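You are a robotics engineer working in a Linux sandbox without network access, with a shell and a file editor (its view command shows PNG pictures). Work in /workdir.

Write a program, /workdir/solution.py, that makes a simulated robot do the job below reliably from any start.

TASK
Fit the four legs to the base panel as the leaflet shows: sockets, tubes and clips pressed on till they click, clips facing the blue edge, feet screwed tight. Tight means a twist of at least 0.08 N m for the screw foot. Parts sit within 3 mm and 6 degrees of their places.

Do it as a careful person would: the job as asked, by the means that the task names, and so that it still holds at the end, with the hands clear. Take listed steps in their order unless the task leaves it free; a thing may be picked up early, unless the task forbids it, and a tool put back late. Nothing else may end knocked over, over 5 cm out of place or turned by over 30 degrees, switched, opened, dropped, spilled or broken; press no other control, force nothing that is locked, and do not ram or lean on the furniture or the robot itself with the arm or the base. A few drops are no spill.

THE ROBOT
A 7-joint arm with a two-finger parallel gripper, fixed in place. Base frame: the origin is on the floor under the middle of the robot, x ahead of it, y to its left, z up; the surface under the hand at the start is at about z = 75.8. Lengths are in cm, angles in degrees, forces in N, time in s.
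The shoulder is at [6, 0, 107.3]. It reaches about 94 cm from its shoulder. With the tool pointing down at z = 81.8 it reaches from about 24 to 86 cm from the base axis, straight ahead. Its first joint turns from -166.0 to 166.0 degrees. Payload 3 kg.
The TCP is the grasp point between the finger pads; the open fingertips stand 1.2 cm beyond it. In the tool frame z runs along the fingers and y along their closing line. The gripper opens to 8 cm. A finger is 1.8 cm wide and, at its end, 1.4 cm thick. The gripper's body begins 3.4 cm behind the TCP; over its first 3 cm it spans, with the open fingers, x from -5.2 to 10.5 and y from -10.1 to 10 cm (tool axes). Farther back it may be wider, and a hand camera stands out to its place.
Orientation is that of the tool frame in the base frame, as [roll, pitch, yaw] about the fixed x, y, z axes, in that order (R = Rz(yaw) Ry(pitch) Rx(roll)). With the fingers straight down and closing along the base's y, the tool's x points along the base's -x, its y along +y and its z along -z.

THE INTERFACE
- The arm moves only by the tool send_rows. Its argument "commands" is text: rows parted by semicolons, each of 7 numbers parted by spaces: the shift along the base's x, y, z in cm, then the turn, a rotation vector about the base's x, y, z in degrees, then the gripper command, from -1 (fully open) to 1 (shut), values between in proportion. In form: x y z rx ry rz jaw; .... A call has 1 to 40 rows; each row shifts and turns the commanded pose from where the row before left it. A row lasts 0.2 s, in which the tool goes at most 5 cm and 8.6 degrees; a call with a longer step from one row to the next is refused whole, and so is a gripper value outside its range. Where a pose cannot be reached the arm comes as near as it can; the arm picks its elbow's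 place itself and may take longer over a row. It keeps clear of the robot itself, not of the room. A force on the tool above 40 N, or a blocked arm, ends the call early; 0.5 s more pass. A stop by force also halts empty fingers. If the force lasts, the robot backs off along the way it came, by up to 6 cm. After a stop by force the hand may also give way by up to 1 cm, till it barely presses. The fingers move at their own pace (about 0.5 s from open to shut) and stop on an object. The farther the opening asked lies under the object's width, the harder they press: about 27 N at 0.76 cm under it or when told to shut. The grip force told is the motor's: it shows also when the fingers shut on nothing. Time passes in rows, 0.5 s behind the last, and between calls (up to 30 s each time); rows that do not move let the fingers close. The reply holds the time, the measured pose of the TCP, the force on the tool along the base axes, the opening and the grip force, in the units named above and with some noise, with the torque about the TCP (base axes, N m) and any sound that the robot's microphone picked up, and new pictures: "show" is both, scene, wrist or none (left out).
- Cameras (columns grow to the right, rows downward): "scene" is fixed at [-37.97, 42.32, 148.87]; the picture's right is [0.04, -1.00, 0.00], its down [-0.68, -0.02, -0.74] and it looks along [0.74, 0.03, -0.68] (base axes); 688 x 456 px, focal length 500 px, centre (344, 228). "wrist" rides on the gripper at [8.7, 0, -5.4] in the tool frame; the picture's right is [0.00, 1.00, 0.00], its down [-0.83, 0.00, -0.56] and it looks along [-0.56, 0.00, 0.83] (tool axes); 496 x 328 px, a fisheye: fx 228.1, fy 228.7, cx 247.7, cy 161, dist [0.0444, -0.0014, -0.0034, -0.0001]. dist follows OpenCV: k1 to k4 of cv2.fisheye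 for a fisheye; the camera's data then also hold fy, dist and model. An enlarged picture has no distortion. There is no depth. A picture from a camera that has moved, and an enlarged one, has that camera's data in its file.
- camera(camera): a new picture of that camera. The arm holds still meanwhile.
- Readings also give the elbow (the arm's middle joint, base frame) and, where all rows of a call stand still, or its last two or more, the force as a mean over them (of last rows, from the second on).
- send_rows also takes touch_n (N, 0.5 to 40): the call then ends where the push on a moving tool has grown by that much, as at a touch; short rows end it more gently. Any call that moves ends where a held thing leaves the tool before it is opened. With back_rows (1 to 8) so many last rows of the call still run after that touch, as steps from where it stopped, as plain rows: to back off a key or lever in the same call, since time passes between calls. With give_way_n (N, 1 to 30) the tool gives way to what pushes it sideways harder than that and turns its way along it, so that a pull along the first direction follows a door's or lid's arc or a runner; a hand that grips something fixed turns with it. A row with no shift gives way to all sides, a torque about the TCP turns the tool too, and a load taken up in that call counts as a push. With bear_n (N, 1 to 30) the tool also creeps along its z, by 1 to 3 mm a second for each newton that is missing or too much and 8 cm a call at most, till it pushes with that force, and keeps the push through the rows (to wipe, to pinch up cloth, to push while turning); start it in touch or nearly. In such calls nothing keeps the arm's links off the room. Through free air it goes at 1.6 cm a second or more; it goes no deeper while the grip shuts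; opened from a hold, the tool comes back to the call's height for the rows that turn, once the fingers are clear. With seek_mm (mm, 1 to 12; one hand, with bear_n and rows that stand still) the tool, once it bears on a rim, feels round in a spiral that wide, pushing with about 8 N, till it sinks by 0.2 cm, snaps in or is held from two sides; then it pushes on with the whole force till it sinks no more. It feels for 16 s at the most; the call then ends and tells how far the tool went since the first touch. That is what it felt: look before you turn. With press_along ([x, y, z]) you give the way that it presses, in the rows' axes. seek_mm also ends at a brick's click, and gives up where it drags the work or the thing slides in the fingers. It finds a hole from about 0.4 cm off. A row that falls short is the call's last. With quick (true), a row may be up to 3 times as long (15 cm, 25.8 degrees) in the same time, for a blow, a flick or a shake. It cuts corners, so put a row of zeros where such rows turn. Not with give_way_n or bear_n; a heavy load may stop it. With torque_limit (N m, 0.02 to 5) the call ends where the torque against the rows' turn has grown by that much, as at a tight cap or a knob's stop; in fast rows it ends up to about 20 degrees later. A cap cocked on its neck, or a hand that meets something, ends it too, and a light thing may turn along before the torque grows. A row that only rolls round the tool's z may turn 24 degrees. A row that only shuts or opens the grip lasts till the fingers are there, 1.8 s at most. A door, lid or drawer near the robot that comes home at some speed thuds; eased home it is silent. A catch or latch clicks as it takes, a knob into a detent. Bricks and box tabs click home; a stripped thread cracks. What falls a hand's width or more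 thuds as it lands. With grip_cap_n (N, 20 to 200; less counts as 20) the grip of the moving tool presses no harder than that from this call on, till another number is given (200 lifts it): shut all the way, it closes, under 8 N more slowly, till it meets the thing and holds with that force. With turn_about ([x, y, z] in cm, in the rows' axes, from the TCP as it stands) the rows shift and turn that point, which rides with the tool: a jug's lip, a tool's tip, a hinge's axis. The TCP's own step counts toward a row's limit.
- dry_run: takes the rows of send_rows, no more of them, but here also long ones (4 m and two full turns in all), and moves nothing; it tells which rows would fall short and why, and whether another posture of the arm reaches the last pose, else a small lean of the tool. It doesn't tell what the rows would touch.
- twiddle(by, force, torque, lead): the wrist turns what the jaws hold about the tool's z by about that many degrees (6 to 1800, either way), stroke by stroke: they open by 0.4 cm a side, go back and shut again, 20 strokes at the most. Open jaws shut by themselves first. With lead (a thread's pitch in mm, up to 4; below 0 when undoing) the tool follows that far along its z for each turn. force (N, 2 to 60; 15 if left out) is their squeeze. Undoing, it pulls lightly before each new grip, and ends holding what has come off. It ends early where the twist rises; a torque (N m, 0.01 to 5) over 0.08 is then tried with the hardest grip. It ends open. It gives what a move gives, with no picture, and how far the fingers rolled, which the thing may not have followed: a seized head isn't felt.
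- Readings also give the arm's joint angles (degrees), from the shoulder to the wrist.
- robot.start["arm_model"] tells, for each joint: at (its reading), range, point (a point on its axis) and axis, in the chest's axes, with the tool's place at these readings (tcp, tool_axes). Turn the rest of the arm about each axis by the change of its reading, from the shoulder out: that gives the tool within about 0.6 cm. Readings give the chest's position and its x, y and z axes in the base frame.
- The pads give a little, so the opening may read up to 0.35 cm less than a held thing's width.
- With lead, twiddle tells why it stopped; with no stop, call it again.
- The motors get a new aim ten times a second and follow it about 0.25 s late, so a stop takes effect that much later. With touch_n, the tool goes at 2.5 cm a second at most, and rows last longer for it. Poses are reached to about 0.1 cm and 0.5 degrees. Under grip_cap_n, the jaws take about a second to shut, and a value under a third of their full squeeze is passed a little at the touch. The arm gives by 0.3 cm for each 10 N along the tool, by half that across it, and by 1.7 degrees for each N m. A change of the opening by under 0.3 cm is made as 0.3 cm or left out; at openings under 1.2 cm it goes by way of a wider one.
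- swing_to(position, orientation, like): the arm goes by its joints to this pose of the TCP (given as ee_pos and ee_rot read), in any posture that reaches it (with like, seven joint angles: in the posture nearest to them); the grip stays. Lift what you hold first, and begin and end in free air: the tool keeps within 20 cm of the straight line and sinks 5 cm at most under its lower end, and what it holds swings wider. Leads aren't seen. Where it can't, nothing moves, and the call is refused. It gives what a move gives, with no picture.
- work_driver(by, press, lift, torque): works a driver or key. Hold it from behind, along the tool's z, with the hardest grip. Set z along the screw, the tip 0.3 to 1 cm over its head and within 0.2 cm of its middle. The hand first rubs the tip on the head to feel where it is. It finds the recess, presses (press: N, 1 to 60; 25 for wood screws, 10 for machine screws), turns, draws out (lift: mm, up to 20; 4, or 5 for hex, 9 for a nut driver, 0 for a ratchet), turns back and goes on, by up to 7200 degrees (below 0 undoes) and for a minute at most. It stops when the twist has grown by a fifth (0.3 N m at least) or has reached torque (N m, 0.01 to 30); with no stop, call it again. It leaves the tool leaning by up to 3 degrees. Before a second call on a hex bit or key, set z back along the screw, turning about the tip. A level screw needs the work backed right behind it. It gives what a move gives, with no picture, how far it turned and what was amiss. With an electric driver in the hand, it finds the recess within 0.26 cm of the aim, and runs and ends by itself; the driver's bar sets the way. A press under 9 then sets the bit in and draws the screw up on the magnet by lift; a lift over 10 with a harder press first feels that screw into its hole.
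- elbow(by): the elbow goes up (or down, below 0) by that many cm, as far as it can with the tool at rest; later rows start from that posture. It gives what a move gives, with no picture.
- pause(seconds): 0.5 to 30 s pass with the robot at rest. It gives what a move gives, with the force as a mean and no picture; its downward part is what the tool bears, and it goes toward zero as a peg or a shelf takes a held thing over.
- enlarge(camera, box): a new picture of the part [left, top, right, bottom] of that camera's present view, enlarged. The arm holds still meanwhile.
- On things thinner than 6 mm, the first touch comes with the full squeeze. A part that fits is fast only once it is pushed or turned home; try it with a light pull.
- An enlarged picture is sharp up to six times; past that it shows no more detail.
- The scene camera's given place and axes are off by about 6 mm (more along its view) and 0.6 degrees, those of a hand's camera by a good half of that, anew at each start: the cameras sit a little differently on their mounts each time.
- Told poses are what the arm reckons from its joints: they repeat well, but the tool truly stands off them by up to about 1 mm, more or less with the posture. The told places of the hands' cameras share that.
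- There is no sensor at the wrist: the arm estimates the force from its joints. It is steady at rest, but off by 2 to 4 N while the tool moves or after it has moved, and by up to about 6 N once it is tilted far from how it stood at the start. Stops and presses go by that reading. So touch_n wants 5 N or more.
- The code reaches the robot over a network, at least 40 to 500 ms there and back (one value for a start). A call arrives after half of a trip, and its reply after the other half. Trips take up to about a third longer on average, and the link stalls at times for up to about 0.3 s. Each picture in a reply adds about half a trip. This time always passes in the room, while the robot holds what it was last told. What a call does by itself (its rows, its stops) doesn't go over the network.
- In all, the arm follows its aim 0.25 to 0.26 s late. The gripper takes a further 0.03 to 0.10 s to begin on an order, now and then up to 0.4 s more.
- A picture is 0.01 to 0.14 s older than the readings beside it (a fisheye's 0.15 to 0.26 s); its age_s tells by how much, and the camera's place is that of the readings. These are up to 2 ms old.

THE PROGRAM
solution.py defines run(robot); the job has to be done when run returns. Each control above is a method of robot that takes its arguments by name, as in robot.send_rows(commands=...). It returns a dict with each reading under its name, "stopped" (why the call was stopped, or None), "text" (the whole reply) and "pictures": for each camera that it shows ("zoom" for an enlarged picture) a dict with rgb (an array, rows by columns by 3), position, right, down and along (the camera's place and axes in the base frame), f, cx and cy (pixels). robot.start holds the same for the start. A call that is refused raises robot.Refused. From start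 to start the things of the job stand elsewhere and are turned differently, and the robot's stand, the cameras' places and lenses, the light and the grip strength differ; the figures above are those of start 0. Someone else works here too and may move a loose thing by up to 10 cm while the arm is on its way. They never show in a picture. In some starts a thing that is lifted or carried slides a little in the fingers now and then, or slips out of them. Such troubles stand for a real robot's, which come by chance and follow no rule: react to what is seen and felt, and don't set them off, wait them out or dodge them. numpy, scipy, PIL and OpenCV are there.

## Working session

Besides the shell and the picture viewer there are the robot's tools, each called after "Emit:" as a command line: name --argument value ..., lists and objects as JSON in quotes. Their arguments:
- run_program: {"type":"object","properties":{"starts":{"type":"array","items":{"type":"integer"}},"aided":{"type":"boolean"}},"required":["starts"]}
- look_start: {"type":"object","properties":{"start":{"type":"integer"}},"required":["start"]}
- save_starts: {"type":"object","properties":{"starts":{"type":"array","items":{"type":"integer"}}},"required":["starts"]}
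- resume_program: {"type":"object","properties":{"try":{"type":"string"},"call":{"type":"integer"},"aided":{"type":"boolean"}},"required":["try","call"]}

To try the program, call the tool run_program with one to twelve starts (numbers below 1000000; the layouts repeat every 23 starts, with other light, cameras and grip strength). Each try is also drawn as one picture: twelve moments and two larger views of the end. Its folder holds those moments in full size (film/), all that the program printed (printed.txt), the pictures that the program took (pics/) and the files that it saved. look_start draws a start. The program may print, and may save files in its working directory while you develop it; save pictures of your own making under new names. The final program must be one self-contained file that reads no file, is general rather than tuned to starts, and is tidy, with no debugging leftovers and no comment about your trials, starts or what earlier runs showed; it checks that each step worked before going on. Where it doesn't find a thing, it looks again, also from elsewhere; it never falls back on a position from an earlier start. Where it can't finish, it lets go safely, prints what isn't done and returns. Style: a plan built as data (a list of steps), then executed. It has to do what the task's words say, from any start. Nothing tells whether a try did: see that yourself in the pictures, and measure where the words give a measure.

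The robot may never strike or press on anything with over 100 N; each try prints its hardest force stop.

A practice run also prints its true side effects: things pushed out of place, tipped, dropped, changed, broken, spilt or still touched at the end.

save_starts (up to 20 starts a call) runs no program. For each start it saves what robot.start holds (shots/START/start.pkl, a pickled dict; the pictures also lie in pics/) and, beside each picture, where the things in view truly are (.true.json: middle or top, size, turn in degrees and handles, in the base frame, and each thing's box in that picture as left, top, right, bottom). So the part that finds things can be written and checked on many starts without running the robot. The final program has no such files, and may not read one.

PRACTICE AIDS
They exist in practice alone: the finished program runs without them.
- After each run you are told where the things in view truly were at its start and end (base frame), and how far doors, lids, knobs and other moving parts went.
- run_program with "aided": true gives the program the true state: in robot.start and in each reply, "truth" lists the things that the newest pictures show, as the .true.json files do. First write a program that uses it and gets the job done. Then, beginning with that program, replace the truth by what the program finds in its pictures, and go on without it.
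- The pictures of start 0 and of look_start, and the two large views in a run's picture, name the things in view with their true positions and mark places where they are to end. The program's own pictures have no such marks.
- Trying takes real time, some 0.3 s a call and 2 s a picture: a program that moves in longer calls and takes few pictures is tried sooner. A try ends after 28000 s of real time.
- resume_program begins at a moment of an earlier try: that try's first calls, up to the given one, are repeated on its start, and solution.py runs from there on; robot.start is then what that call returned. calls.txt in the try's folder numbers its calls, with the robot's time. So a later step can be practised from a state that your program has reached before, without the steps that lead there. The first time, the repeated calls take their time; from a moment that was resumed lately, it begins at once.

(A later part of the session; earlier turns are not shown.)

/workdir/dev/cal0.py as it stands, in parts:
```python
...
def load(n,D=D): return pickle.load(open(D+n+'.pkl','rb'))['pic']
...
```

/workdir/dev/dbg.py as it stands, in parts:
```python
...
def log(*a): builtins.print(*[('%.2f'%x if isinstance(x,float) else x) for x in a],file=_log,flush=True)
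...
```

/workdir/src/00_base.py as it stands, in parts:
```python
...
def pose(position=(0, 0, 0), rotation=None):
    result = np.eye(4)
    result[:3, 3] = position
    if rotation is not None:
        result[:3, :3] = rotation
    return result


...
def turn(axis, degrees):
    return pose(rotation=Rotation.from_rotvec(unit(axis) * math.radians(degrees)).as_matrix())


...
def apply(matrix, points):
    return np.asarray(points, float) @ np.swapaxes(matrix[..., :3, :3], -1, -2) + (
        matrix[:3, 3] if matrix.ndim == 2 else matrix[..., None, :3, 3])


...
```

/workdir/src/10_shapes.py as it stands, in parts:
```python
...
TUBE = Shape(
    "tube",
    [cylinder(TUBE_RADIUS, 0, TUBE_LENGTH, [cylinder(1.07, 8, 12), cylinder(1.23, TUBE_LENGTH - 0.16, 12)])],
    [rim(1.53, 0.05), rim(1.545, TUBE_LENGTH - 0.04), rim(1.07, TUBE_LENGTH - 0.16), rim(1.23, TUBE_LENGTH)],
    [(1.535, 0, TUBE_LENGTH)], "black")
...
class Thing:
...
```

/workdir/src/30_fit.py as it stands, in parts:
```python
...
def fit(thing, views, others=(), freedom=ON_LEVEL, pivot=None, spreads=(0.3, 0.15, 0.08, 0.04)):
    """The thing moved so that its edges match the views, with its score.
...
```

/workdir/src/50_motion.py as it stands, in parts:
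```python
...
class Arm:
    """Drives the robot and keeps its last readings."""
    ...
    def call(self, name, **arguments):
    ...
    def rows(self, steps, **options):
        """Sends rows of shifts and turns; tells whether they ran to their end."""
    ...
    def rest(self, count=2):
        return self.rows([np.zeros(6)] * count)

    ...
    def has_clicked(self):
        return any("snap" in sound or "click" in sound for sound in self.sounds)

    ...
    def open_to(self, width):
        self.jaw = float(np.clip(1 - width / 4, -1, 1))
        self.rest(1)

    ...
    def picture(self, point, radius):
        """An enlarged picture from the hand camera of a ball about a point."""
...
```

```bash
cd /workdir; grep -n -E '^    (18[4-9]|19[0-9]|20[0-2]) ' runs/014_start34/log.txt | cut -c1-260; cat runs/016_start34/log.txt | cut -c1-260; cat runs/017_start34/log.txt | cut -c1-260; cat dev/probe3.py
```

```text
223:    184 send_ 306.10 [63.17, 20.1, 86.11] [148.4, -88.9, -58.6] F [2.0, -2.4, 4.0] w 3.04 q   {'touch_n': 9} 
224:    185 send_ 307.40 [63.18, 20.1, 85.97] [149.0, -88.9, -59.1] F [1.4, -2.0, 4.0] w 3.04 q    
225:    186 send_ 308.60 [63.17, 20.08, 85.82] [148.2, -89.0, -58.4] F [0.8, -2.1, 4.0] w 3.04 q    
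226:    187 send_ 309.90 [63.19, 20.09, 85.73] [150.8, -88.9, -61.0] F [0.8, -2.0, 6.5] w 3.04 q    
227:    188 send_ 311.20 [63.21, 20.09, 85.72] [151.8, -89.0, -62.0] F [0.4, -2.0, 10.7] w 3.04 q    
228:    189 send_ 312.40 [63.23, 20.09, 85.71] [148.5, -89.0, -58.6] F [-0.6, -2.2, 15.2] w 3.04 q    
229:    190 send_ 313.70 [63.27, 20.08, 85.7] [147.0, -89.0, -57.2] F [-0.9, -2.2, 18.2] w 3.04 q    
230:    191 send_ 314.90 [63.27, 20.1, 85.69] [145.6, -89.2, -55.8] F [-0.9, -3.2, 20.7] w 3.04 q    
231:    192 send_ 316.20 [63.24, 20.05, 85.58] [154.2, -89.3, -64.4] F [-1.6, -3.9, 23.6] w 3.04 q    heard: snap
232:    193 send_ 317.40 [63.21, 20.02, 85.58] [162.8, -89.2, -73.0] F [2.6, -3.0, 7.8] w 3.04 q    
233:    194 send_ 318.90 [63.2, 20.02, 85.58] [164.5, -89.2, -74.7] F [1.7, -2.1, 3.9] w 5.05 q    
234:    195 send_ 321.10 [63.14, 26.14, 85.5] [134.5, -89.0, -44.8] F [0.0, -2.3, 3.8] w 5.05 q    
235:    196 picture [63.2 20.  82.1] 8.00
236:    197 swing 322.70 [63.14, 26.18, 90.49] [136.8, -89.0, -47.1] F [1.0, -2.0, 2.0] w 5.05 q [48, 69, -10, 55, -55, 121, -50] dq 0.3  
237:    198 swing 324.30 [64.52, 20.12, 96.92] [159.4, -40.0, -86.5] F [1.3, -1.3, -0.6] w 5.05 q [30, 42, -4, 72, -23, 102, -57] dq 0.7  
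238:    199 swing 326.00 [65.69, 17.68, 96.34] [167.2, 3.2, -114.3] F [-0.3, 0.6, 0.0] w 5.05 q [12, 24, 2, 101, 11, 64, -58] dq 0.9  
239:    200 send_ 326.90 [65.69, 17.68, 96.35] [167.2, 3.2, -114.2] F [-0.5, 0.6, 0.1] w 5.05 q    
240:    201 picture [63.2 20.  82.1] 8.00
241:    202 swing 329.20 [66.48, 21.07, 96.39] [167.1, 3.1, -54.3] F [-0.3, -1.5, 0.1] w 5.05 q [20, 30, -1, 90, 0, 73, -106] dq 0.5  
before [0.55, -0.09, 0.18] [('socket', [63.2, 20.0, 76.7], 0), ('g tube', [63.3, 20.1, 82.2], 1)]
    1 send_ 316.40 [63.22, 20.03, 85.58] [157.8, -89.2, -68.0] F [-1.6, -3.3, 22.8] w 3.04 q    heard: snap
pressed [0.62, -0.04, 0.18] [('socket', [63.2, 20.0, 76.7], 0), ('g tube', [63.2, 20.0, 82.1], 0)]
    2 send_ 317.90 [63.2, 20.01, 85.58] [161.9, -89.2, -72.1] F [1.2, -4.0, 10.0] w 3.04 q    
eased [0.65, -0.22, 0.12] [('socket', [63.2, 20.0, 76.7], 0), ('g tube', [63.2, 20.0, 82.1], 0)]
    3 send_ 319.60 [63.19, 20.01, 85.58] [163.6, -89.2, -73.8] F [1.9, -2.5, 3.8] w 5.05 q    
open [0.68, -0.19, 0.0] [('socket', [63.1, 20.0, 76.8], 3), ('g tube', [62.8, 20.0, 82.2], 3)]
    4 send_ 321.10 [63.19, 22.08, 85.45] [163.3, -89.2, -73.5] F [0.2, -2.6, 2.6] w 5.05 q    
back [0.31, -0.09, 0.04] [('socket', [63.1, 20.0, 76.8], 3), ('g tube', [62.8, 20.0, 82.2], 3)]
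    5 send_ 322.50 [63.21, 24.09, 85.47] [163.0, -89.2, -73.3] F [1.8, -3.3, 3.3] w 5.05 q    
back [0.58, -0.2, 0.03] [('socket', [63.1, 20.0, 76.8], 3), ('g tube', [62.8, 20.0, 82.2], 3)]
    6 send_ 324.20 [63.21, 26.13, 85.51] [162.3, -89.2, -72.6] F [1.0, -4.8, 2.9] w 5.05 q    
back [0.42, -0.06, 0.16] [('socket', [63.1, 20.0, 76.8], 3), ('g tube', [62.8, 20.0, 82.2], 3)]
before [0.55, -0.09, 0.18] [('socket', [63.2, 20.0, 76.7], 0), ('g tube', [63.3, 20.1, 82.2], 1)]
    1 send_ 316.40 [63.23, 20.04, 85.58] [154.3, -89.3, -64.5] F [-1.9, -4.4, 23.1] w 3.04 q    heard: snap
pressed [0.62, 0.0, 0.1] [('socket', [63.2, 20.0, 76.7], 0), ('g tube', [63.2, 20.0, 82.1], 0)]
    2 send_ 317.90 [63.21, 20.01, 85.58] [160.8, -89.2, -71.1] F [1.6, -4.0, 9.4] w 3.04 q    
eased [0.64, -0.17, 0.01] [('socket', [63.2, 20.0, 76.7], 0), ('g tube', [63.2, 20.0, 82.1], 0)]
{'name': 'leg socket', 'centre': [63.2, 20.0, 76.7], 'size': [5.6, 5.6, 3.9], 'yaw': 90.0, 'tilt': 0, 'foot_top_z': [74.7, 78.6]}
clock: 317.9
ee_pos: [63.21, 20.01, 85.58]
ee_rot: [160.8, -89.2, -71.1]
force: [1.4, -3.9, 9.5]
mean force: [1.58, -3.96, 9.38]
ft_torque: [0.64, -0.17, 0.01]
gripper_width: 3.04
grip_force: 27.4
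joint angles: [43.7, 65.7, -8.7, 68.4, -54.7, 112.7, -41.8]
elbow: [30.11, 21.3, 112.91]
joints allow a turn about the tool's z of: [190.0, -170.0]
chest position: [-0.02, -0.02, 107.28]
chest axes: [[1.0, 0.0, 0.0001], [0.0, 1.0, 0.0001], [-0.0001, -0.0001, 1.0]]
    3 send_ 319.50 [63.21, 20.01, 85.58] [159.7, -89.2, -69.9] F [1.0, -4.5, 5.1] w 3.04 q    
pull [0.61, -0.2, 0.07] [('socket', [63.2, 20.0, 76.7], 0), ('g tube', [63.2, 20.0, 82.1], 0)]
    4 send_ 321.00 [63.2, 20.01, 85.58] [164.6, -89.2, -74.8] F [4.7, -3.6, 1.6] w 3.04 q    
pull [0.57, -0.29, 0.01] [('socket', [63.2, 20.0, 76.7], 0), ('g tube', [63.2, 20.0, 82.1], 0)]
    5 send_ 322.40 [63.21, 20.01, 85.58] [159.6, -89.2, -69.8] F [2.8, -4.6, -0.9] w 3.04 q    
pull [0.51, -0.32, 0.06] [('socket', [63.2, 20.0, 76.7], 0), ('g tube', [63.2, 20.0, 82.1], 0)]
    6 send_ 323.90 [63.19, 20.01, 85.58] [167.1, -89.2, -77.3] F [5.7, -3.3, -4.3] w 3.04 q    
pull [0.51, -0.38, 0.01] [('socket', [63.2, 20.0, 76.7], 0), ('g tube', [63.2, 20.0, 82.1], 0)]
    7 send_ 325.40 [63.2, 20.02, 85.59] [159.5, -89.2, -69.7] F [4.4, -4.1, -6.4] w 3.04 q    
pull [0.45, -0.41, 0.0] [('socket', [63.2, 20.0, 76.7], 0), ('g tube', [63.2, 20.0, 82.1], 0)]
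    8 send_ 326.90 [63.18, 20.04, 85.6] [154.8, -89.2, -65.0] F [4.8, -4.1, -11.0] w 3.04 q    
pull [0.45, -0.45, 0.04] [('socket', [63.2, 20.0, 76.7], 0), ('g tube', [63.2, 20.0, 82.1], 0)]
    9 send_ 328.40 [63.2, 20.02, 85.63] [151.0, -89.1, -61.2] F [4.4, -3.4, -13.1] w 3.04 q    
pull [0.45, -0.4, 0.07] [('socket', [63.2, 20.0, 76.7], 0), ('g tube', [63.2, 20.0, 82.1], 0)]
    10 send_ 329.90 [63.14, 20.04, 85.74] [156.0, -89.1, -66.2] F [4.6, -3.3, -13.2] w 3.04 q    
pull [0.42, -0.55, 0.08] [('socket', [63.2, 20.0, 76.8], 0), ('g tube', [63.2, 20.0, 82.2], 0)]
    11 send_ 331.40 [63.15, 20.03, 85.84] [152.8, -89.0, -63.0] F [5.0, -3.0, -13.8] w 3.04 q    
pull [0.36, -0.47, -0.03] [('socket', [63.2, 20.0, 76.9], 0), ('g tube', [63.2, 20.0, 82.3], 0)]
def run(robot):
    import pickle as pk
    st=dict(robot.start); full=pk.load(open('/workdir/shots/11/start.pkl','rb'))
    for k in ('arm_model','pictures'): st.setdefault(k,full[k])
    class Rb:
        start=st; Refused=robot.Refused
        def __getattr__(s,n): return getattr(robot,n)
    arm=Arm(Rb()); arm.jaw=1.0
    def see(tag):
        r=robot.camera(camera='wrist')
        log(tag,arm.reply['ft_torque'],[(t['name'][-6:],t['centre'],t['tilt']) for t in r['truth'] if np.hypot(*(np.array(t['centre'][:2])-(63.2,20)))<1.5])
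    see('before')
    for i in range(3):
        arm.rows([[0, 0, -0.15, 0, 0, 0], np.zeros(6), np.zeros(6)]); see('pressed')
        if arm.has_clicked(): break
    arm.rows([[0, 0, 0.03 * max(arm.force[2] - 3.1 - 2, 0), 0, 0, 0], np.zeros(6), np.zeros(6)]); see('eased')
    log(robot.camera(camera='wrist')['truth'][0]); log(arm.reply['text'])
    for i in range(9):
        arm.rows([[0, 0, 0.12, 0, 0, 0], np.zeros(6), np.zeros(6)]); see('pull')
```

```bash
cd /workdir; cat > dev/probe4.py <<'EOF'
def run(robot):
    import pickle as pk
    st=dict(robot.start); full=pk.load(open('/workdir/shots/11/start.pkl','rb'))
    for k in ('arm_model','pictures'): st.setdefault(k,full[k])
    class Rb:
        start=st; Refused=robot.Refused
        def __getattr__(s,n): return getattr(robot,n)
    arm=Arm(Rb()); arm.jaw=1.0
    def see(tag):
        r=robot.camera(camera='wrist')
        l=[(t['name'][-6:],t['centre'],t['tilt']) for t in r['truth'] if np.hypot(*(np.array(t['centre'][:2])-(63.2,20)))<1.5]
        log(tag,'g',arm.reply['grip_force'],l); return max(t[2] for t in l)
    def down(n):
        for i in range(n): arm.rows([[0, 0, -0.15, 0, 0, 0], np.zeros(6), np.zeros(6)])
    for i in range(3):
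        down(1)
        if arm.has_clicked(): break
    arm.rows([[0, 0, 0.03 * max(arm.force[2] - 3.1 - 2, 0), 0, 0, 0], np.zeros(6), np.zeros(6)]); see('eased')
    for w in (2.2,2.6,2.95,3.3,3.7,4.3,5.1):
        arm.open_to(w); see('open %.1f'%w)
    for k in range(3):
        arm.open_to(0); see('shut')
        for i in range(10):
            down(1)
            if arm.force[2]>22: break
        see('pressed')
        arm.rows([[0, 0, 0.03 * max(arm.force[2] - 3.1 - 2, 0), 0, 0, 0], np.zeros(6), np.zeros(6)]); see('eased')
        arm.open_to(5.1); see('fast open')
EOF
dev/mk dev/probe4.py
```

```text
(no output)
```

Emit:
resume_program --try "014_start34" --call 192 --aided true

```text
start 34: the program ran to its end; ended at 358 s after 51 calls; force stops 0; side effects: none; picture: runs/018_start34/film.png
truly, at the start (base frame, cm): leg socket middle [42.0, 57.1, 75.9], turned -170.0 degrees; leg socket middle [43.1, -19.0, 75.9], turned 111.0 degrees; leg socket middle [52.4, 32.6, 75.9], turned -51.0 degrees; leg socket middle [71.0, -43.3, 75.9], turned 124.0 degrees; leg tube middle [75.4, 39.6, 75.6], turned 177.0 degrees; leg tube middle [74.9, -25.4, 75.6], turned -127.0 degrees; leg tube middle [79.0, 31.3, 75.6], turned 172.0 degrees; leg tube middle [50.3, -17.1, 79.7], turned 164.0 degrees; kickboard clip middle [62.6, 35.5, 75.2], turned 87.0 degrees; kickboard clip middle [62.3, -21.1, 75.2], turned -92.0 degrees; screw foot middle [39.9, 32.4, 76.6], turned -159.0 degrees; screw foot middle [41.8, -42.2, 76.6], turned 125.0 degrees; screw foot middle [62.6, 54.7, 76.6], turned 29.0 degrees; screw foot middle [50.7, -43.5, 76.6], turned -89.0 degrees
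truly, at the end (base frame, cm): leg socket middle [63.1, 20.0, 76.8], turned 90.0 degrees; leg socket middle [46.8, -10.0, 76.7], turned 0.0 degrees; leg socket middle [63.2, -10.0, 76.7], turned 90.0 degrees; leg socket middle [46.8, 20.0, 76.7], turned 180.0 degrees; leg tube middle [75.4, 39.6, 75.6], turned 177.0 degrees; leg tube middle [74.9, -25.4, 75.6], turned -127.0 degrees; leg tube middle [62.7, 20.0, 82.3], turned 91.0 degrees; leg tube middle [50.3, -17.1, 79.7], turned 164.0 degrees; kickboard clip middle [62.6, 35.5, 75.2], turned 87.0 degrees; kickboard clip middle [62.3, -21.1, 75.2], turned -92.0 degrees; screw foot middle [39.9, 32.4, 76.6], turned -159.0 degrees; screw foot middle [62.6, 54.7, 76.6], turned 29.0 degrees; screw foot middle [50.7, -43.5, 76.6], turned -89.0 degrees; drilled block middle [52.5, 43.5, 75.6], turned -90.0 degrees; leaflet middle [91.6, 4.3, 87.3], turned -90.0 degrees
```

```bash
cd /workdir; cat runs/018_start34/log.txt | cut -c1-220
```

```text
    1 send_ 316.20 [63.24, 20.04, 85.59] [154.2, -89.3, -64.4] F [-1.6, -3.9, 23.6] w 3.04 q    heard: snap
    2 send_ 317.40 [63.21, 20.01, 85.59] [162.8, -89.2, -73.0] F [2.6, -3.0, 7.8] w 3.04 q    
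eased g 27.70 [('socket', [63.2, 20.0, 76.7], 0), ('g tube', [63.2, 20.0, 82.1], 0)]
    3 send_ 318.90 [63.21, 20.01, 85.59] [164.5, -89.2, -74.7] F [1.6, -1.5, 5.0] w 3.04 q    
open 2.2 g 27.80 [('socket', [63.2, 20.0, 76.7], 0), ('g tube', [63.2, 20.0, 82.1], 0)]
    4 send_ 320.50 [63.21, 20.01, 85.59] [165.1, -89.2, -75.3] F [1.5, -1.4, 4.5] w 3.08 q    
open 2.6 g 17.70 [('socket', [63.2, 20.0, 76.7], 0), ('g tube', [63.2, 20.0, 82.1], 0)]
    5 send_ 321.50 [63.21, 20.01, 85.59] [165.0, -89.2, -75.3] F [1.5, -1.4, 4.4] w 3.08 q    
open 3.0 g 17.10 [('socket', [63.2, 20.0, 76.7], 0), ('g tube', [63.2, 20.0, 82.1], 0)]
    6 send_ 323.20 [63.18, 20.02, 85.57] [165.1, -89.2, -75.3] F [1.4, -2.4, 4.3] w 3.31 q    
open 3.3 g 0.40 [('socket', [63.2, 20.0, 76.7], 1), ('g tube', [63.1, 20.0, 82.1], 1)]
    7 send_ 324.30 [63.22, 20.02, 85.56] [165.7, -89.2, -76.0] F [1.7, -2.7, 3.5] w 3.69 q    
open 3.7 g 0.10 [('socket', [63.2, 20.0, 76.7], 1), ('g tube', [63.0, 20.0, 82.1], 1)]
    8 send_ 325.40 [63.21, 20.02, 85.56] [165.7, -89.2, -76.0] F [1.8, -2.7, 3.3] w 4.29 q    
open 4.3 g 0.00 [('socket', [63.2, 20.0, 76.7], 1), ('g tube', [63.0, 20.0, 82.1], 1)]
    9 send_ 326.70 [63.21, 20.02, 85.56] [165.6, -89.2, -75.9] F [1.7, -2.7, 3.3] w 5.09 q    
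open 5.1 g 0.10 [('socket', [63.2, 20.0, 76.7], 1), ('g tube', [63.0, 20.0, 82.1], 1)]
    10 send_ 328.50 [63.19, 20.0, 85.57] [164.0, -89.4, -74.1] F [1.3, -2.6, 3.4] w 3.04 q    
shut g 27.20 [('socket', [63.2, 20.0, 76.7], 0), ('g tube', [63.2, 20.0, 82.1], 0)]
    11 send_ 329.90 [63.22, 20.02, 85.58] [141.6, -89.3, -51.7] F [-0.6, -4.8, 10.4] w 3.04 q    
    12 send_ 331.20 [63.22, 20.02, 85.58] [145.0, -89.3, -55.1] F [-0.3, -4.0, 12.9] w 3.04 q    
    13 send_ 332.40 [63.23, 20.03, 85.57] [144.9, -89.3, -54.9] F [-0.8, -3.8, 17.2] w 3.04 q    
    14 send_ 333.70 [63.24, 20.04, 85.56] [147.9, -89.3, -57.9] F [-1.9, -4.0, 20.5] w 3.04 q    
    15 send_ 334.90 [63.24, 20.04, 85.56] [154.2, -89.4, -64.2] F [-2.9, -4.2, 23.0] w 3.04 q    
pressed g 27.90 [('socket', [63.2, 20.0, 76.7], 0), ('g tube', [63.2, 20.0, 82.1], 0)]
    16 send_ 336.40 [63.24, 20.04, 85.56] [158.2, -89.3, -68.3] F [0.3, -3.9, 10.4] w 3.04 q    
eased g 28.00 [('socket', [63.2, 20.0, 76.7], 0), ('g tube', [63.2, 20.0, 82.1], 0)]
    17 send_ 338.10 [63.23, 20.04, 85.56] [158.5, -89.4, -68.6] F [1.0, -2.6, 3.3] w 5.13 q    
fast open g 0.10 [('socket', [63.1, 20.0, 76.8], 3), ('g tube', [62.8, 20.0, 82.2], 3)]
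    18 send_ 339.80 [63.21, 20.03, 85.59] [158.5, -89.5, -68.5] F [0.9, -2.6, 3.4] w 3.04 q    
shut g 28.10 [('socket', [63.2, 20.0, 76.7], 0), ('g tube', [63.2, 20.0, 82.2], 0)]
    19 send_ 341.30 [63.23, 20.03, 85.59] [150.8, -89.4, -60.8] F [0.3, -4.0, 14.5] w 3.04 q    
    20 send_ 342.50 [63.25, 20.04, 85.57] [143.7, -89.3, -53.7] F [0.2, -4.1, 17.1] w 3.04 q    
    21 send_ 343.80 [63.29, 20.03, 85.51] [145.6, -89.3, -55.7] F [-1.1, -4.5, 19.8] w 3.04 q    
    22 send_ 345.00 [63.3, 20.04, 85.51] [154.0, -89.4, -64.0] F [-2.6, -4.6, 25.1] w 3.04 q    
pressed g 28.10 [('socket', [63.2, 20.0, 76.7], 0), ('g tube', [63.3, 20.0, 82.1], 0)]
    23 send_ 346.50 [63.29, 20.03, 85.51] [158.2, -89.4, -68.2] F [1.3, -4.2, 10.0] w 3.04 q    
eased g 28.00 [('socket', [63.2, 20.0, 76.7], 0), ('g tube', [63.3, 20.0, 82.1], 0)]
    24 send_ 348.10 [63.28, 20.04, 85.51] [159.3, -89.4, -69.3] F [2.4, -2.4, 2.4] w 5.13 q    
fast open g 0.00 [('socket', [63.1, 20.0, 76.8], 4), ('g tube', [62.7, 20.0, 82.3], 4)]
    25 send_ 349.60 [63.29, 20.03, 85.55] [142.0, -89.4, -52.0] F [0.4, -2.8, 3.8] w 3.04 q    
shut g 28.20 [('socket', [63.2, 20.0, 76.7], 0), ('g tube', [63.3, 20.0, 82.2], 0)]
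    26 send_ 351.20 [63.3, 20.03, 85.55] [141.7, -89.4, -51.8] F [1.1, -3.7, 11.6] w 3.04 q    
    27 send_ 352.40 [63.33, 20.04, 85.51] [131.1, -89.3, -41.1] F [0.4, -3.7, 16.3] w 3.04 q    
    28 send_ 353.70 [63.3, 20.03, 85.48] [143.4, -89.4, -53.4] F [-0.5, -3.5, 19.3] w 3.04 q    
    29 send_ 355.00 [63.3, 20.03, 85.48] [144.0, -89.4, -54.0] F [-2.0, -4.0, 22.4] w 3.04 q    
pressed g 28.00 [('socket', [63.2, 20.0, 76.7], 0), ('g tube', [63.3, 20.0, 82.1], 1)]
    30 send_ 356.40 [63.3, 20.03, 85.48] [146.9, -89.4, -56.9] F [1.5, -3.6, 9.6] w 3.04 q    
eased g 27.80 [('socket', [63.2, 20.0, 76.7], 0), ('g tube', [63.3, 20.0, 82.1], 1)]
    31 send_ 358.10 [63.29, 20.04, 85.48] [149.4, -89.4, -59.4] F [2.1, -2.1, 2.8] w 5.13 q    
fast open g 0.10 [('socket', [63.1, 20.0, 76.8], 4), ('g tube', [62.7, 20.0, 82.3], 4)]
```

```bash
cd /workdir; cat > dev/probe5.py <<'EOF'
def run(robot):
    import pickle as pk
    st=dict(robot.start); full=pk.load(open('/workdir/shots/11/start.pkl','rb'))
    for k in ('arm_model','pictures'): st.setdefault(k,full[k])
    class Rb:
        start=st; Refused=robot.Refused
        def __getattr__(s,n): return getattr(robot,n)
    arm=Arm(Rb()); arm.jaw=1.0
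    arm.mount=pk.load(open('/workdir/runs/014_start34/v0196.pkl','rb'))['mount']
    tube=Thing(TUBE,pose((63.2,20,76.35)))
    def see(tag):
        v=arm.picture(tube.middle+3*Z,6)
        l=[(t['name'][-6:],t['centre'],t['tilt']) for t in _S['truth'] if np.hypot(*(np.array(t['centre'][:2])-(63.2,20)))<1.5]
        f=max((fit(replace(tube,pose=tube.pose@turn(Y,a)),[v],(),(0.1,0.05,0.05,0.3,3,1),tube.pose,(0.4,0.2,0.1,0.05)) for a in (-3,0,3)),key=lambda t:t.score)
        log(tag,'g',arm.reply['grip_force'],l,'top',apply(f.pose,11.5*Z),float(f.score))
    def down(n):
        for i in range(n): arm.rows([[0, 0, -0.15, 0, 0, 0], np.zeros(6), np.zeros(6)])
    for i in range(3):
        down(1)
        if arm.has_clicked(): break
    home=arm.pose
    def ease(): arm.rows([[0, 0, 0.035 * max(arm.force[2] - 3.1, 0), 0, 0, 0], np.zeros(6), np.zeros(6)])
    def ramp(ws,step='0 0 0 0 0 0',**k):
        arm.jaw=1-ws[-1]/4
        arm.call('send_rows',commands='; '.join('%s %.4f'%(step,1-w/4) for w in ws),**k)
    def again(**k):
        ramp([0],**k); arm.rest(3)
        for i in range(10):
            down(1)
            if arm.force[2]>20: break
        ease(); see('again')
    ease(); see('eased')
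    ramp([2.6,3.3,3.7,5.1]); see('a'); again()
    ramp([3.3,5.1]); see('b'); again()
    ramp([2.6]); ramp([5.1]); see('c 2.6 then wide'); again()
    ramp([2.75]); see('d1'); ramp([3.25]); see('d2'); ramp([5.1]); see('d3'); again()
    ramp([2.4,2.6,2.8,2.9,3.0,3.1,3.2,3.3,3.4,3.5,3.6,3.8,4.2,5.1],'0 0 0.002 0 0 0'); see('e'); again(grip_cap_n=20)
    ramp([3.3]); see('f1'); ramp([5.1]); see('f2'); again(grip_cap_n=200)
    arm.rows([[0,0,0.12,0,0,0]]+[np.zeros(6)]*2); ramp([5.1]); see('g pulled then wide')
EOF
dev/mk dev/probe5.py
```

```text
(no output)
```

Emit:
resume_program --try "014_start34" --call 192 --aided true

```text
start 34: the program crashed; ended at 318 s after 2 calls; force stops 0; side effects: ul tube2 is still touched; picture: runs/019_start34/film.png
truly, at the start (base frame, cm): leg socket middle [42.0, 57.1, 75.9], turned -170.0 degrees; leg socket middle [43.1, -19.0, 75.9], turned 111.0 degrees; leg socket middle [52.4, 32.6, 75.9], turned -51.0 degrees; leg socket middle [71.0, -43.3, 75.9], turned 124.0 degrees; leg tube middle [75.4, 39.6, 75.6], turned 177.0 degrees; leg tube middle [74.9, -25.4, 75.6], turned -127.0 degrees; leg tube middle [79.0, 31.3, 75.6], turned 172.0 degrees; leg tube middle [50.3, -17.1, 79.7], turned 164.0 degrees; kickboard clip middle [62.6, 35.5, 75.2], turned 87.0 degrees; kickboard clip middle [62.3, -21.1, 75.2], turned -92.0 degrees; screw foot middle [39.9, 32.4, 76.6], turned -159.0 degrees; screw foot middle [41.8, -42.2, 76.6], turned 125.0 degrees; screw foot middle [62.6, 54.7, 76.6], turned 29.0 degrees; screw foot middle [50.7, -43.5, 76.6], turned -89.0 degrees
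truly, at the end (base frame, cm): leg socket middle [63.2, 20.0, 76.7], turned 90.0 degrees; leg socket middle [46.8, -10.0, 76.7], turned 0.0 degrees; leg socket middle [63.2, -10.0, 76.7], turned 90.0 degrees; leg socket middle [46.8, 20.0, 76.7], turned 180.0 degrees; leg tube middle [75.4, 39.6, 75.6], turned 177.0 degrees; leg tube middle [74.9, -25.4, 75.6], turned -127.0 degrees; leg tube middle [63.2, 20.0, 82.1], turned 91.0 degrees; leg tube middle [50.3, -17.1, 79.7], turned 164.0 degrees; kickboard clip middle [62.6, 35.5, 75.2], turned 87.0 degrees; kickboard clip middle [62.3, -21.1, 75.2], turned -92.0 degrees; screw foot middle [39.9, 32.4, 76.6], turned -159.0 degrees; screw foot middle [62.6, 54.7, 76.6], turned 29.0 degrees; screw foot middle [50.7, -43.5, 76.6], turned -89.0 degrees; drilled block middle [52.5, 43.5, 75.6], turned -90.0 degrees; leaflet middle [91.6, 4.3, 87.3], turned -90.0 degrees
Traceback (most recent call last):
  File "solution.py", line 2076, in run
    ease(); see('eased')
            ~~~^^^^^^^^^
  File "solution.py", line 2056, in see
    v=arm.picture(tube.middle+3*Z,6)
  File "solution.py", line 2003, in _p
    try: v=_pic(self,point,radius)
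           ~~~~^^^^^^^^^^^^^^^^^^^
  File "solution.py", line 1227, in picture
    lens = self.robot.start["pictures"]["wrist"]
           ~~~~~~~~~~~~~~~~~~~~~~~~~~~~^^^^^^^^^
KeyError: 'wrist'
```

```bash
cd /workdir; grep -v picture runs/019_start34/log.txt | awk '/^    /{if ($0 ~ /w 3.04/) next} {print}' | cut -c1-200
```

```text
(no output)
```

```bash
cd /workdir; sed -i "s/for k in ('arm_model','pictures'): st.setdefault(k,full\[k\])/for k in ('arm_model','pictures'): st[k]=st.get(k) or full[k]/" dev/probe5.py; dev/mk dev/probe5.py
```

```text
(no output)
```

Emit:
resume_program --try "014_start34" --call 192 --aided true

```text
start 34: the program ran to its end; ended at 404 s after 80 calls; force stops 0; side effects: none; picture: runs/020_start34/film.png
truly, at the start (base frame, cm): leg socket middle [42.0, 57.1, 75.9], turned -170.0 degrees; leg socket middle [43.1, -19.0, 75.9], turned 111.0 degrees; leg socket middle [52.4, 32.6, 75.9], turned -51.0 degrees; leg socket middle [71.0, -43.3, 75.9], turned 124.0 degrees; leg tube middle [75.4, 39.6, 75.6], turned 177.0 degrees; leg tube middle [74.9, -25.4, 75.6], turned -127.0 degrees; leg tube middle [79.0, 31.3, 75.6], turned 172.0 degrees; leg tube middle [50.3, -17.1, 79.7], turned 164.0 degrees; kickboard clip middle [62.6, 35.5, 75.2], turned 87.0 degrees; kickboard clip middle [62.3, -21.1, 75.2], turned -92.0 degrees; screw foot middle [39.9, 32.4, 76.6], turned -159.0 degrees; screw foot middle [41.8, -42.2, 76.6], turned 125.0 degrees; screw foot middle [62.6, 54.7, 76.6], turned 29.0 degrees; screw foot middle [50.7, -43.5, 76.6], turned -89.0 degrees
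truly, at the end (base frame, cm): leg socket middle [63.2, 20.0, 76.7], turned 90.0 degrees; leg socket middle [46.8, -10.0, 76.7], turned 0.0 degrees; leg socket middle [63.2, -10.0, 76.7], turned 90.0 degrees; leg socket middle [46.8, 20.0, 76.7], turned 180.0 degrees; leg tube middle [75.4, 39.6, 75.6], turned 177.0 degrees; leg tube middle [74.9, -25.4, 75.6], turned -127.0 degrees; leg tube middle [63.2, 20.0, 82.1], turned 91.0 degrees; leg tube middle [50.3, -17.1, 79.7], turned 164.0 degrees; kickboard clip middle [62.6, 35.5, 75.2], turned 87.0 degrees; kickboard clip middle [62.3, -21.1, 75.2], turned -92.0 degrees; screw foot middle [39.9, 32.4, 76.6], turned -159.0 degrees; screw foot middle [62.6, 54.7, 76.6], turned 29.0 degrees; screw foot middle [50.7, -43.5, 76.6], turned -89.0 degrees; drilled block middle [52.5, 43.5, 75.6], turned -90.0 degrees; leaflet middle [91.6, 4.3, 87.3], turned -90.0 degrees
```

```bash
cd /workdir; grep -v picture runs/020_start34/log.txt | awk '/^    /{if ($0 ~ /w 3.04/) next} {print}' | cut -c1-200
```

```text
eased g 27.70 [('socket', [63.2, 20.0, 76.7], 0), ('g tube', [63.2, 20.0, 82.1], 0)] top [63.18 19.99 87.85] 0.61
    4 send_ 319.80 [63.21, 20.13, 85.61] [145.8, -89.0, -56.0] F [1.0, -2.9, 3.1] w 5.09 q    
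a g 0.00 [('socket', [63.2, 20.0, 76.7], 0), ('g tube', [63.1, 20.0, 82.1], 0)] top [63.06 19.94 87.9 ] 0.70
again g 27.70 [('socket', [63.2, 20.0, 76.7], 0), ('g tube', [63.2, 20.0, 82.1], 0)] top [63.23 19.93 87.85] 0.62
    16 send_ 333.50 [63.24, 20.15, 85.56] [170.1, -89.3, -80.4] F [-0.1, -2.8, 2.4] w 5.09 q    
b g 0.10 [('socket', [63.2, 20.0, 76.7], 0), ('g tube', [63.2, 20.0, 82.1], 0)] top [63.22 19.97 87.87] 0.65
again g 27.80 [('socket', [63.2, 20.0, 76.7], 0), ('g tube', [63.2, 20.0, 82.1], 0)] top [63.21 19.94 87.86] 0.61
    26 send_ 344.00 [63.25, 20.15, 85.56] [157.4, -89.1, -67.8] F [-0.6, -2.4, 5.6] w 3.08 q    
    27 send_ 345.20 [63.16, 20.09, 85.43] [156.6, -89.1, -67.0] F [0.9, -3.1, 4.5] w 5.05 q    
c 2.6 then wide g 0.10 [('socket', [63.2, 20.0, 76.7], 0), ('g tube', [63.2, 20.0, 82.1], 0)] top [63.14 19.99 87.88] 0.66
again g 28.70 [('socket', [63.2, 20.0, 76.7], 0), ('g tube', [63.2, 20.0, 82.1], 0)] top [63.16 19.97 87.87] 0.61
    38 send_ 357.00 [63.21, 20.09, 85.44] [157.7, -89.2, -68.0] F [1.2, -3.3, 6.2] w 3.08 q    
d1 g 17.20 [('socket', [63.2, 20.0, 76.7], 0), ('g tube', [63.2, 20.0, 82.1], 0)] top [63.17 19.97 87.86] 0.59
    40 send_ 358.70 [63.2, 20.09, 85.36] [154.3, -88.8, -64.1] F [0.8, -3.0, 3.2] w 3.27 q    
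d2 g 0.00 [('socket', [63.2, 20.0, 76.7], 0), ('g tube', [63.2, 20.0, 82.1], 0)] top [63.16 19.98 87.86] 0.62
    42 send_ 360.00 [63.2, 20.09, 85.36] [154.1, -88.8, -64.0] F [1.0, -2.8, 2.4] w 5.05 q    
d3 g 0.10 [('socket', [63.2, 20.0, 76.7], 0), ('g tube', [63.2, 20.0, 82.1], 0)] top [63.16 19.98 87.87] 0.67
    44 send_ 361.40 [63.2, 20.09, 85.36] [152.6, -88.8, -62.5] F [1.1, -2.8, 2.5] w 3.08 q    
    45 send_ 362.70 [63.2, 20.09, 85.36] [152.8, -88.8, -62.7] F [1.1, -2.8, 2.5] w 3.08 q    
    46 send_ 363.90 [63.2, 20.09, 85.36] [152.1, -88.8, -62.0] F [0.5, -2.9, 5.0] w 3.08 q    
    47 send_ 365.10 [63.21, 20.1, 85.36] [153.7, -88.8, -63.6] F [-0.7, -3.1, 9.9] w 3.08 q    
    48 send_ 366.40 [63.22, 20.1, 85.35] [155.4, -88.8, -65.3] F [-1.3, -3.1, 12.3] w 3.08 q    
again g 27.70 [('socket', [63.2, 20.0, 76.7], 0), ('g tube', [63.2, 20.0, 82.1], 0)] top [63.17 19.97 87.87] 0.60
    54 send_ 375.80 [63.22, 20.11, 85.21] [132.9, -89.1, -42.9] F [1.0, -2.6, 4.0] w 5.05 q    
e g 0.10 [('socket', [63.2, 20.0, 76.7], 0), ('g tube', [63.2, 20.0, 82.1], 0)] top [63.17 19.99 87.87] 0.66
    56 send_ 378.20 [63.23, 20.11, 85.21] [148.4, -89.1, -58.5] F [1.4, -2.1, 3.4] w 3.08 q   {'grip_cap_n': 20} 
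    57 send_ 379.50 [63.23, 20.11, 85.22] [153.3, -89.2, -63.4] F [1.2, -1.7, 3.6] w 3.08 q    
    58 send_ 380.80 [63.23, 20.12, 85.22] [153.1, -89.2, -63.1] F [0.5, -1.8, 6.3] w 3.08 q    
    59 send_ 382.00 [63.23, 20.12, 85.22] [152.5, -89.2, -62.6] F [-0.8, -2.0, 11.3] w 3.08 q    
    60 send_ 383.30 [63.23, 20.12, 85.22] [152.7, -89.2, -62.7] F [-1.5, -2.1, 14.0] w 3.08 q    
    61 send_ 384.50 [63.23, 20.12, 85.22] [153.8, -89.2, -63.9] F [-2.9, -2.3, 19.0] w 3.08 q    
    62 send_ 385.80 [63.23, 20.12, 85.21] [156.2, -89.2, -66.3] F [-3.7, -2.4, 21.7] w 3.08 q    
    63 send_ 387.00 [63.23, 20.11, 85.21] [157.8, -89.2, -67.8] F [0.5, -1.8, 6.4] w 3.08 q    
again g 16.80 [('socket', [63.2, 20.0, 76.7], 0), ('g tube', [63.2, 20.0, 82.1], 0)] top [63.17 19.97 87.87] 0.62
    65 send_ 388.70 [63.2, 20.1, 85.11] [153.3, -88.8, -63.4] F [1.0, -2.1, 3.8] w 3.38 q    
f1 g 0.10 [('socket', [63.2, 20.0, 76.7], 0), ('g tube', [63.2, 20.0, 82.1], 0)] top [63.18 19.97 87.86] 0.62
    67 send_ 390.00 [63.2, 20.1, 85.11] [153.5, -88.8, -63.6] F [1.2, -2.2, 3.1] w 5.09 q    
f2 g 0.00 [('socket', [63.2, 20.0, 76.7], 0), ('g tube', [63.2, 20.0, 82.1], 0)] top [63.17 19.99 87.87] 0.68
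    69 send_ 392.00 [63.2, 20.1, 85.11] [153.5, -88.8, -63.6] F [1.1, -2.2, 3.1] w 3.08 q   {'grip_cap_n': 200} 
    70 send_ 393.20 [63.2, 20.1, 85.11] [153.6, -88.8, -63.7] F [1.1, -2.2, 3.1] w 3.08 q    
    71 send_ 394.50 [63.2, 20.1, 85.11] [152.9, -88.8, -63.0] F [0.6, -2.2, 5.8] w 3.08 q    
    72 send_ 395.80 [63.2, 20.1, 85.11] [151.9, -88.8, -62.0] F [-0.7, -2.4, 10.6] w 3.08 q    
    73 send_ 397.00 [63.2, 20.11, 85.11] [151.8, -88.8, -61.9] F [-1.5, -2.5, 13.6] w 3.08 q    
    74 send_ 398.20 [63.21, 20.11, 85.11] [151.7, -88.8, -61.7] F [-2.8, -2.7, 18.4] w 3.08 q    
    75 send_ 399.50 [63.21, 20.11, 85.1] [152.7, -88.8, -62.8] F [-3.6, -2.8, 21.3] w 3.08 q    
    76 send_ 400.70 [63.2, 20.1, 85.1] [154.5, -88.8, -64.5] F [0.4, -2.3, 6.1] w 3.08 q    
again g 28.30 [('socket', [63.2, 20.0, 76.7], 0), ('g tube', [63.2, 20.0, 82.1], 0)] top [63.18 19.98 87.87] 0.64
    78 send_ 402.40 [63.2, 20.1, 85.11] [155.4, -88.8, -65.5] F [1.1, -2.2, 3.4] w 3.08 q    
    79 send_ 403.40 [63.2, 20.1, 85.1] [155.3, -88.8, -65.4] F [1.1, -2.2, 3.1] w 5.05 q    
g pulled then wide g 0.10 [('socket', [63.2, 20.0, 76.7], 0), ('g tube', [63.2, 20.0, 82.1], 0)] top [63.16 19.99 87.87] 0.67
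```

```bash
cd /workdir; for n in 23 30 34 36; do echo start $n; awk '/^== screw/{s=1} /^== foot/{s=0} s&&/^confirm/{print}' runs/014_start$n/log.txt | cut -c1-170; done; ls runs/014_start23 | grep -v pkl; grep -h twidd runs/014_start23/log.txt | head -4 | cut -c1-520
```

```text
start 23
confirm 460 score 0.80 off [ 0.01  0.06 -0.05] [0.1 0.2 0. ] TRUE-goal [-0.04  0.05  0.03] yaw -71.0 tilt 0
confirm 469 score 0.79 off [ 0.04  0.04 -0.12] [ 0.1  0.3 -0. ] TRUE-goal [ 0.06 -0.05 -0.07] yaw -68.0 tilt 0
confirm 492 score 0.79 off [-0.05 -0.09  0.03] [-0.1 -0.3 -0. ] TRUE-goal [-0.15 -0.13  0.13] yaw 71.0 tilt 1
confirm 503 score 0.80 off [-0.02  0.06 -0.03] [-0.3  0.1  0. ] TRUE-goal [-0.05 -0.03  0.12] yaw 75.0 tilt 0
confirm 529 score 0.78 off [ 0.01  0.04 -0.05] [-0.2 -0.6 -0. ] TRUE-goal [-0.04  0.05  0.03] yaw 94.0 tilt 0
confirm 540 score 0.79 off [ 0.02  0.1  -0.03] [-0.2 -0.9 -0. ] TRUE-goal [-0.04  0.05  0.03] yaw 99.0 tilt 0
confirm 566 score 0.79 off [ 0.04 -0.03 -0.08] [ 0.1 -0.2  0. ] TRUE-goal [-0.06  0.06  0.03] yaw -33.0 tilt 0
confirm 575 score 0.75 off [ 0.01  0.02 -0.05] [ 0.  -0.5  0. ] TRUE-goal [-0.06 -0.04  0.  ] yaw -29.0 tilt 0
start 30
confirm 379 score 0.75 off [-0.    0.05 -0.  ] [-0.8 -0.6  0. ] TRUE-goal [0.02 0.02 0.03] yaw 114.0 tilt 0
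confirm 388 score 0.79 off [ 0.04 -0.05 -0.04] [ 0.3  0.1 -0. ] TRUE-goal [ 0.02 -0.08  0.03] yaw 117.0 tilt 0
confirm 415 score 0.80 off [-0.03  0.02  0.01] [-0.6 -0.   0. ] TRUE-goal [0.02 0.02 0.03] yaw 100.0 tilt 0
confirm 426 score 0.78 off [-0.04 -0.01 -0.08] [-0.   0.2  0. ] TRUE-goal [-0.08  0.02 -0.03] yaw 104.0 tilt 0
confirm 451 score 0.77 off [-0.    0.02 -0.04] [ 0.  -0.3 -0. ] TRUE-goal [0.02 0.02 0.03] yaw 30.0 tilt 0
confirm 461 score 0.81 off [ 0.08 -0.05 -0.03] [-0.1 -0.   0. ] TRUE-goal [ 0.02 -0.08  0.03] yaw 33.0 tilt 0
confirm 486 score 0.79 off [ 0.06 -0.04 -0.  ] [ 0.3  0.2 -0. ] TRUE-goal [ 0.02 -0.08  0.03] yaw -101.0 tilt 0
confirm 495 score 0.79 off [ 0.13 -0.03 -0.06] [ 0.6  0.1 -0. ] TRUE-goal [ 0.12  0.02 -0.02] yaw -98.0 tilt 1
start 34
confirm 415 score 0.79 off [0.05 0.02 0.02] [-0.2 -0.2 -0. ] TRUE-goal [ 0.03 -0.01  0.03] yaw 31.0 tilt 0
confirm 424 score 0.79 off [ 0.13  0.07 -0.  ] [-0.1 -0.5  0. ] TRUE-goal [ 0.13 -0.01  0.03] yaw 31.0 tilt 0
confirm 449 score 0.77 off [ 0.1   0.01 -0.01] [ 0.2 -0.3 -0. ] TRUE-goal [ 0.11 -0.01  0.03] yaw -95.0 tilt 0
confirm 460 score 0.78 off [ 0.01  0.07 -0.07] [ 0.7 -0.5 -0. ] TRUE-goal [ 0.01  0.09 -0.04] yaw -95.0 tilt 0
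confirm 484 score 0.78 off [ 0.1   0.05 -0.04] [-0.5  0.1  0. ] TRUE-goal [0.03 0.   0.03] yaw -159.0 tilt 0
confirm 493 score 0.80 off [-0.02  0.11 -0.09] [-0.1 -0.5  0. ] TRUE-goal [-0.07  0.1  -0.  ] yaw -154.0 tilt 0
confirm 518 score 0.78 off [-0.02 -0.03 -0.03] [-0.1 -0.  -0. ] TRUE-goal [ 0.01 -0.1   0.03] yaw 154.0 tilt 0
confirm 528 score 0.79 off [ 0.06  0.02 -0.09] [ 0.2 -0.  -0. ] TRUE-goal [ 0.01  0.   -0.05] yaw 158.0 tilt 0
start 36
confirm 480 score 0.77 off [ 0.15 -0.05 -0.01] [0.6 0.5 0. ] TRUE-goal [0.14 0.06 0.02] yaw -73.0 tilt 1
confirm 488 score 0.76 off [ 0.09 -0.05 -0.01] [ 0.8 -0.1 -0. ] TRUE-goal [ 0.04 -0.04 -0.02] yaw -72.0 tilt 0
confirm 512 score 0.75 off [ 0.01 -0.11 -0.03] [ 0. -0.  0.] TRUE-goal [-0.03 -0.04  0.02] yaw -170.0 tilt 0
confirm 521 score 0.75 off [ 0.08  0.   -0.06] [-0.  -0.6  0. ] TRUE-goal [ 0.07  0.06 -0.  ] yaw -166.0 tilt 0
confirm 547 score 0.78 off [-0.07  0.   -0.01] [ 0.3  0.3 -0. ] TRUE-goal [-0.16  0.05  0.02] yaw -79.0 tilt 0
confirm 558 score 0.76 off [ 0.02  0.06 -0.08] [-0.4 -0.5  0. ] TRUE-goal [-0.06  0.05 -0.02] yaw -75.0 tilt 0
confirm 607 score 0.78 off [ 0.06 -0.   -0.02] [ 0.2 -0.1  0. ] TRUE-goal [0.07 0.05 0.02] yaw -173.0 tilt 0
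confirm 616 score 0.78 off [ 0.05 -0.06 -0.07] [ 0.6  0.5 -0. ] TRUE-goal [-0.03  0.05 -0.06] yaw 176.0 tilt 0
calls.txt
film
film.png
log.txt
pics
printed.txt
solution.py
    465 twidd 803.30 [44.76, 51.78, 90.08] [179.4, 0.1, -94.9] F [-0.4, -0.0, 1.0] w 6.80 q   {'by': 720, 'force': 15, 'torque': 0.15, 'lead': 3.0} fingers rolled: 720.0|strokes: 6
    466 twidd 837.60 [44.79, 51.78, 89.84] [178.9, -0.1, -95.5] F [-0.6, -0.0, -0.6] w 6.79 q   {'by': 720, 'force': 15, 'torque': 0.15, 'lead': 3.0} fingers rolled: 344.0|strokes: 5|stopped: the twist at the wrist rose to the torque asked for
    499 twidd 938.50 [65.86, 30.55, 90.12] [179.7, 0.2, -155.6] F [-0.1, -0.2, -0.0] w 6.71 q   {'by': 720, 'force': 15, 'torque': 0.15, 'lead': 3.0} fingers rolled: 720.0|strokes: 6
    500 twidd 974.20 [65.9, 30.52, 89.84] [179.8, 0.1, -100.2] F [0.4, -0.4, -1.4] w 6.79 q   {'by': 720, 'force': 15, 'torque': 0.15, 'lead': 3.0} fingers rolled: 355.0|strokes: 5|stopped: the twist at the wrist rose to the torque asked for
```

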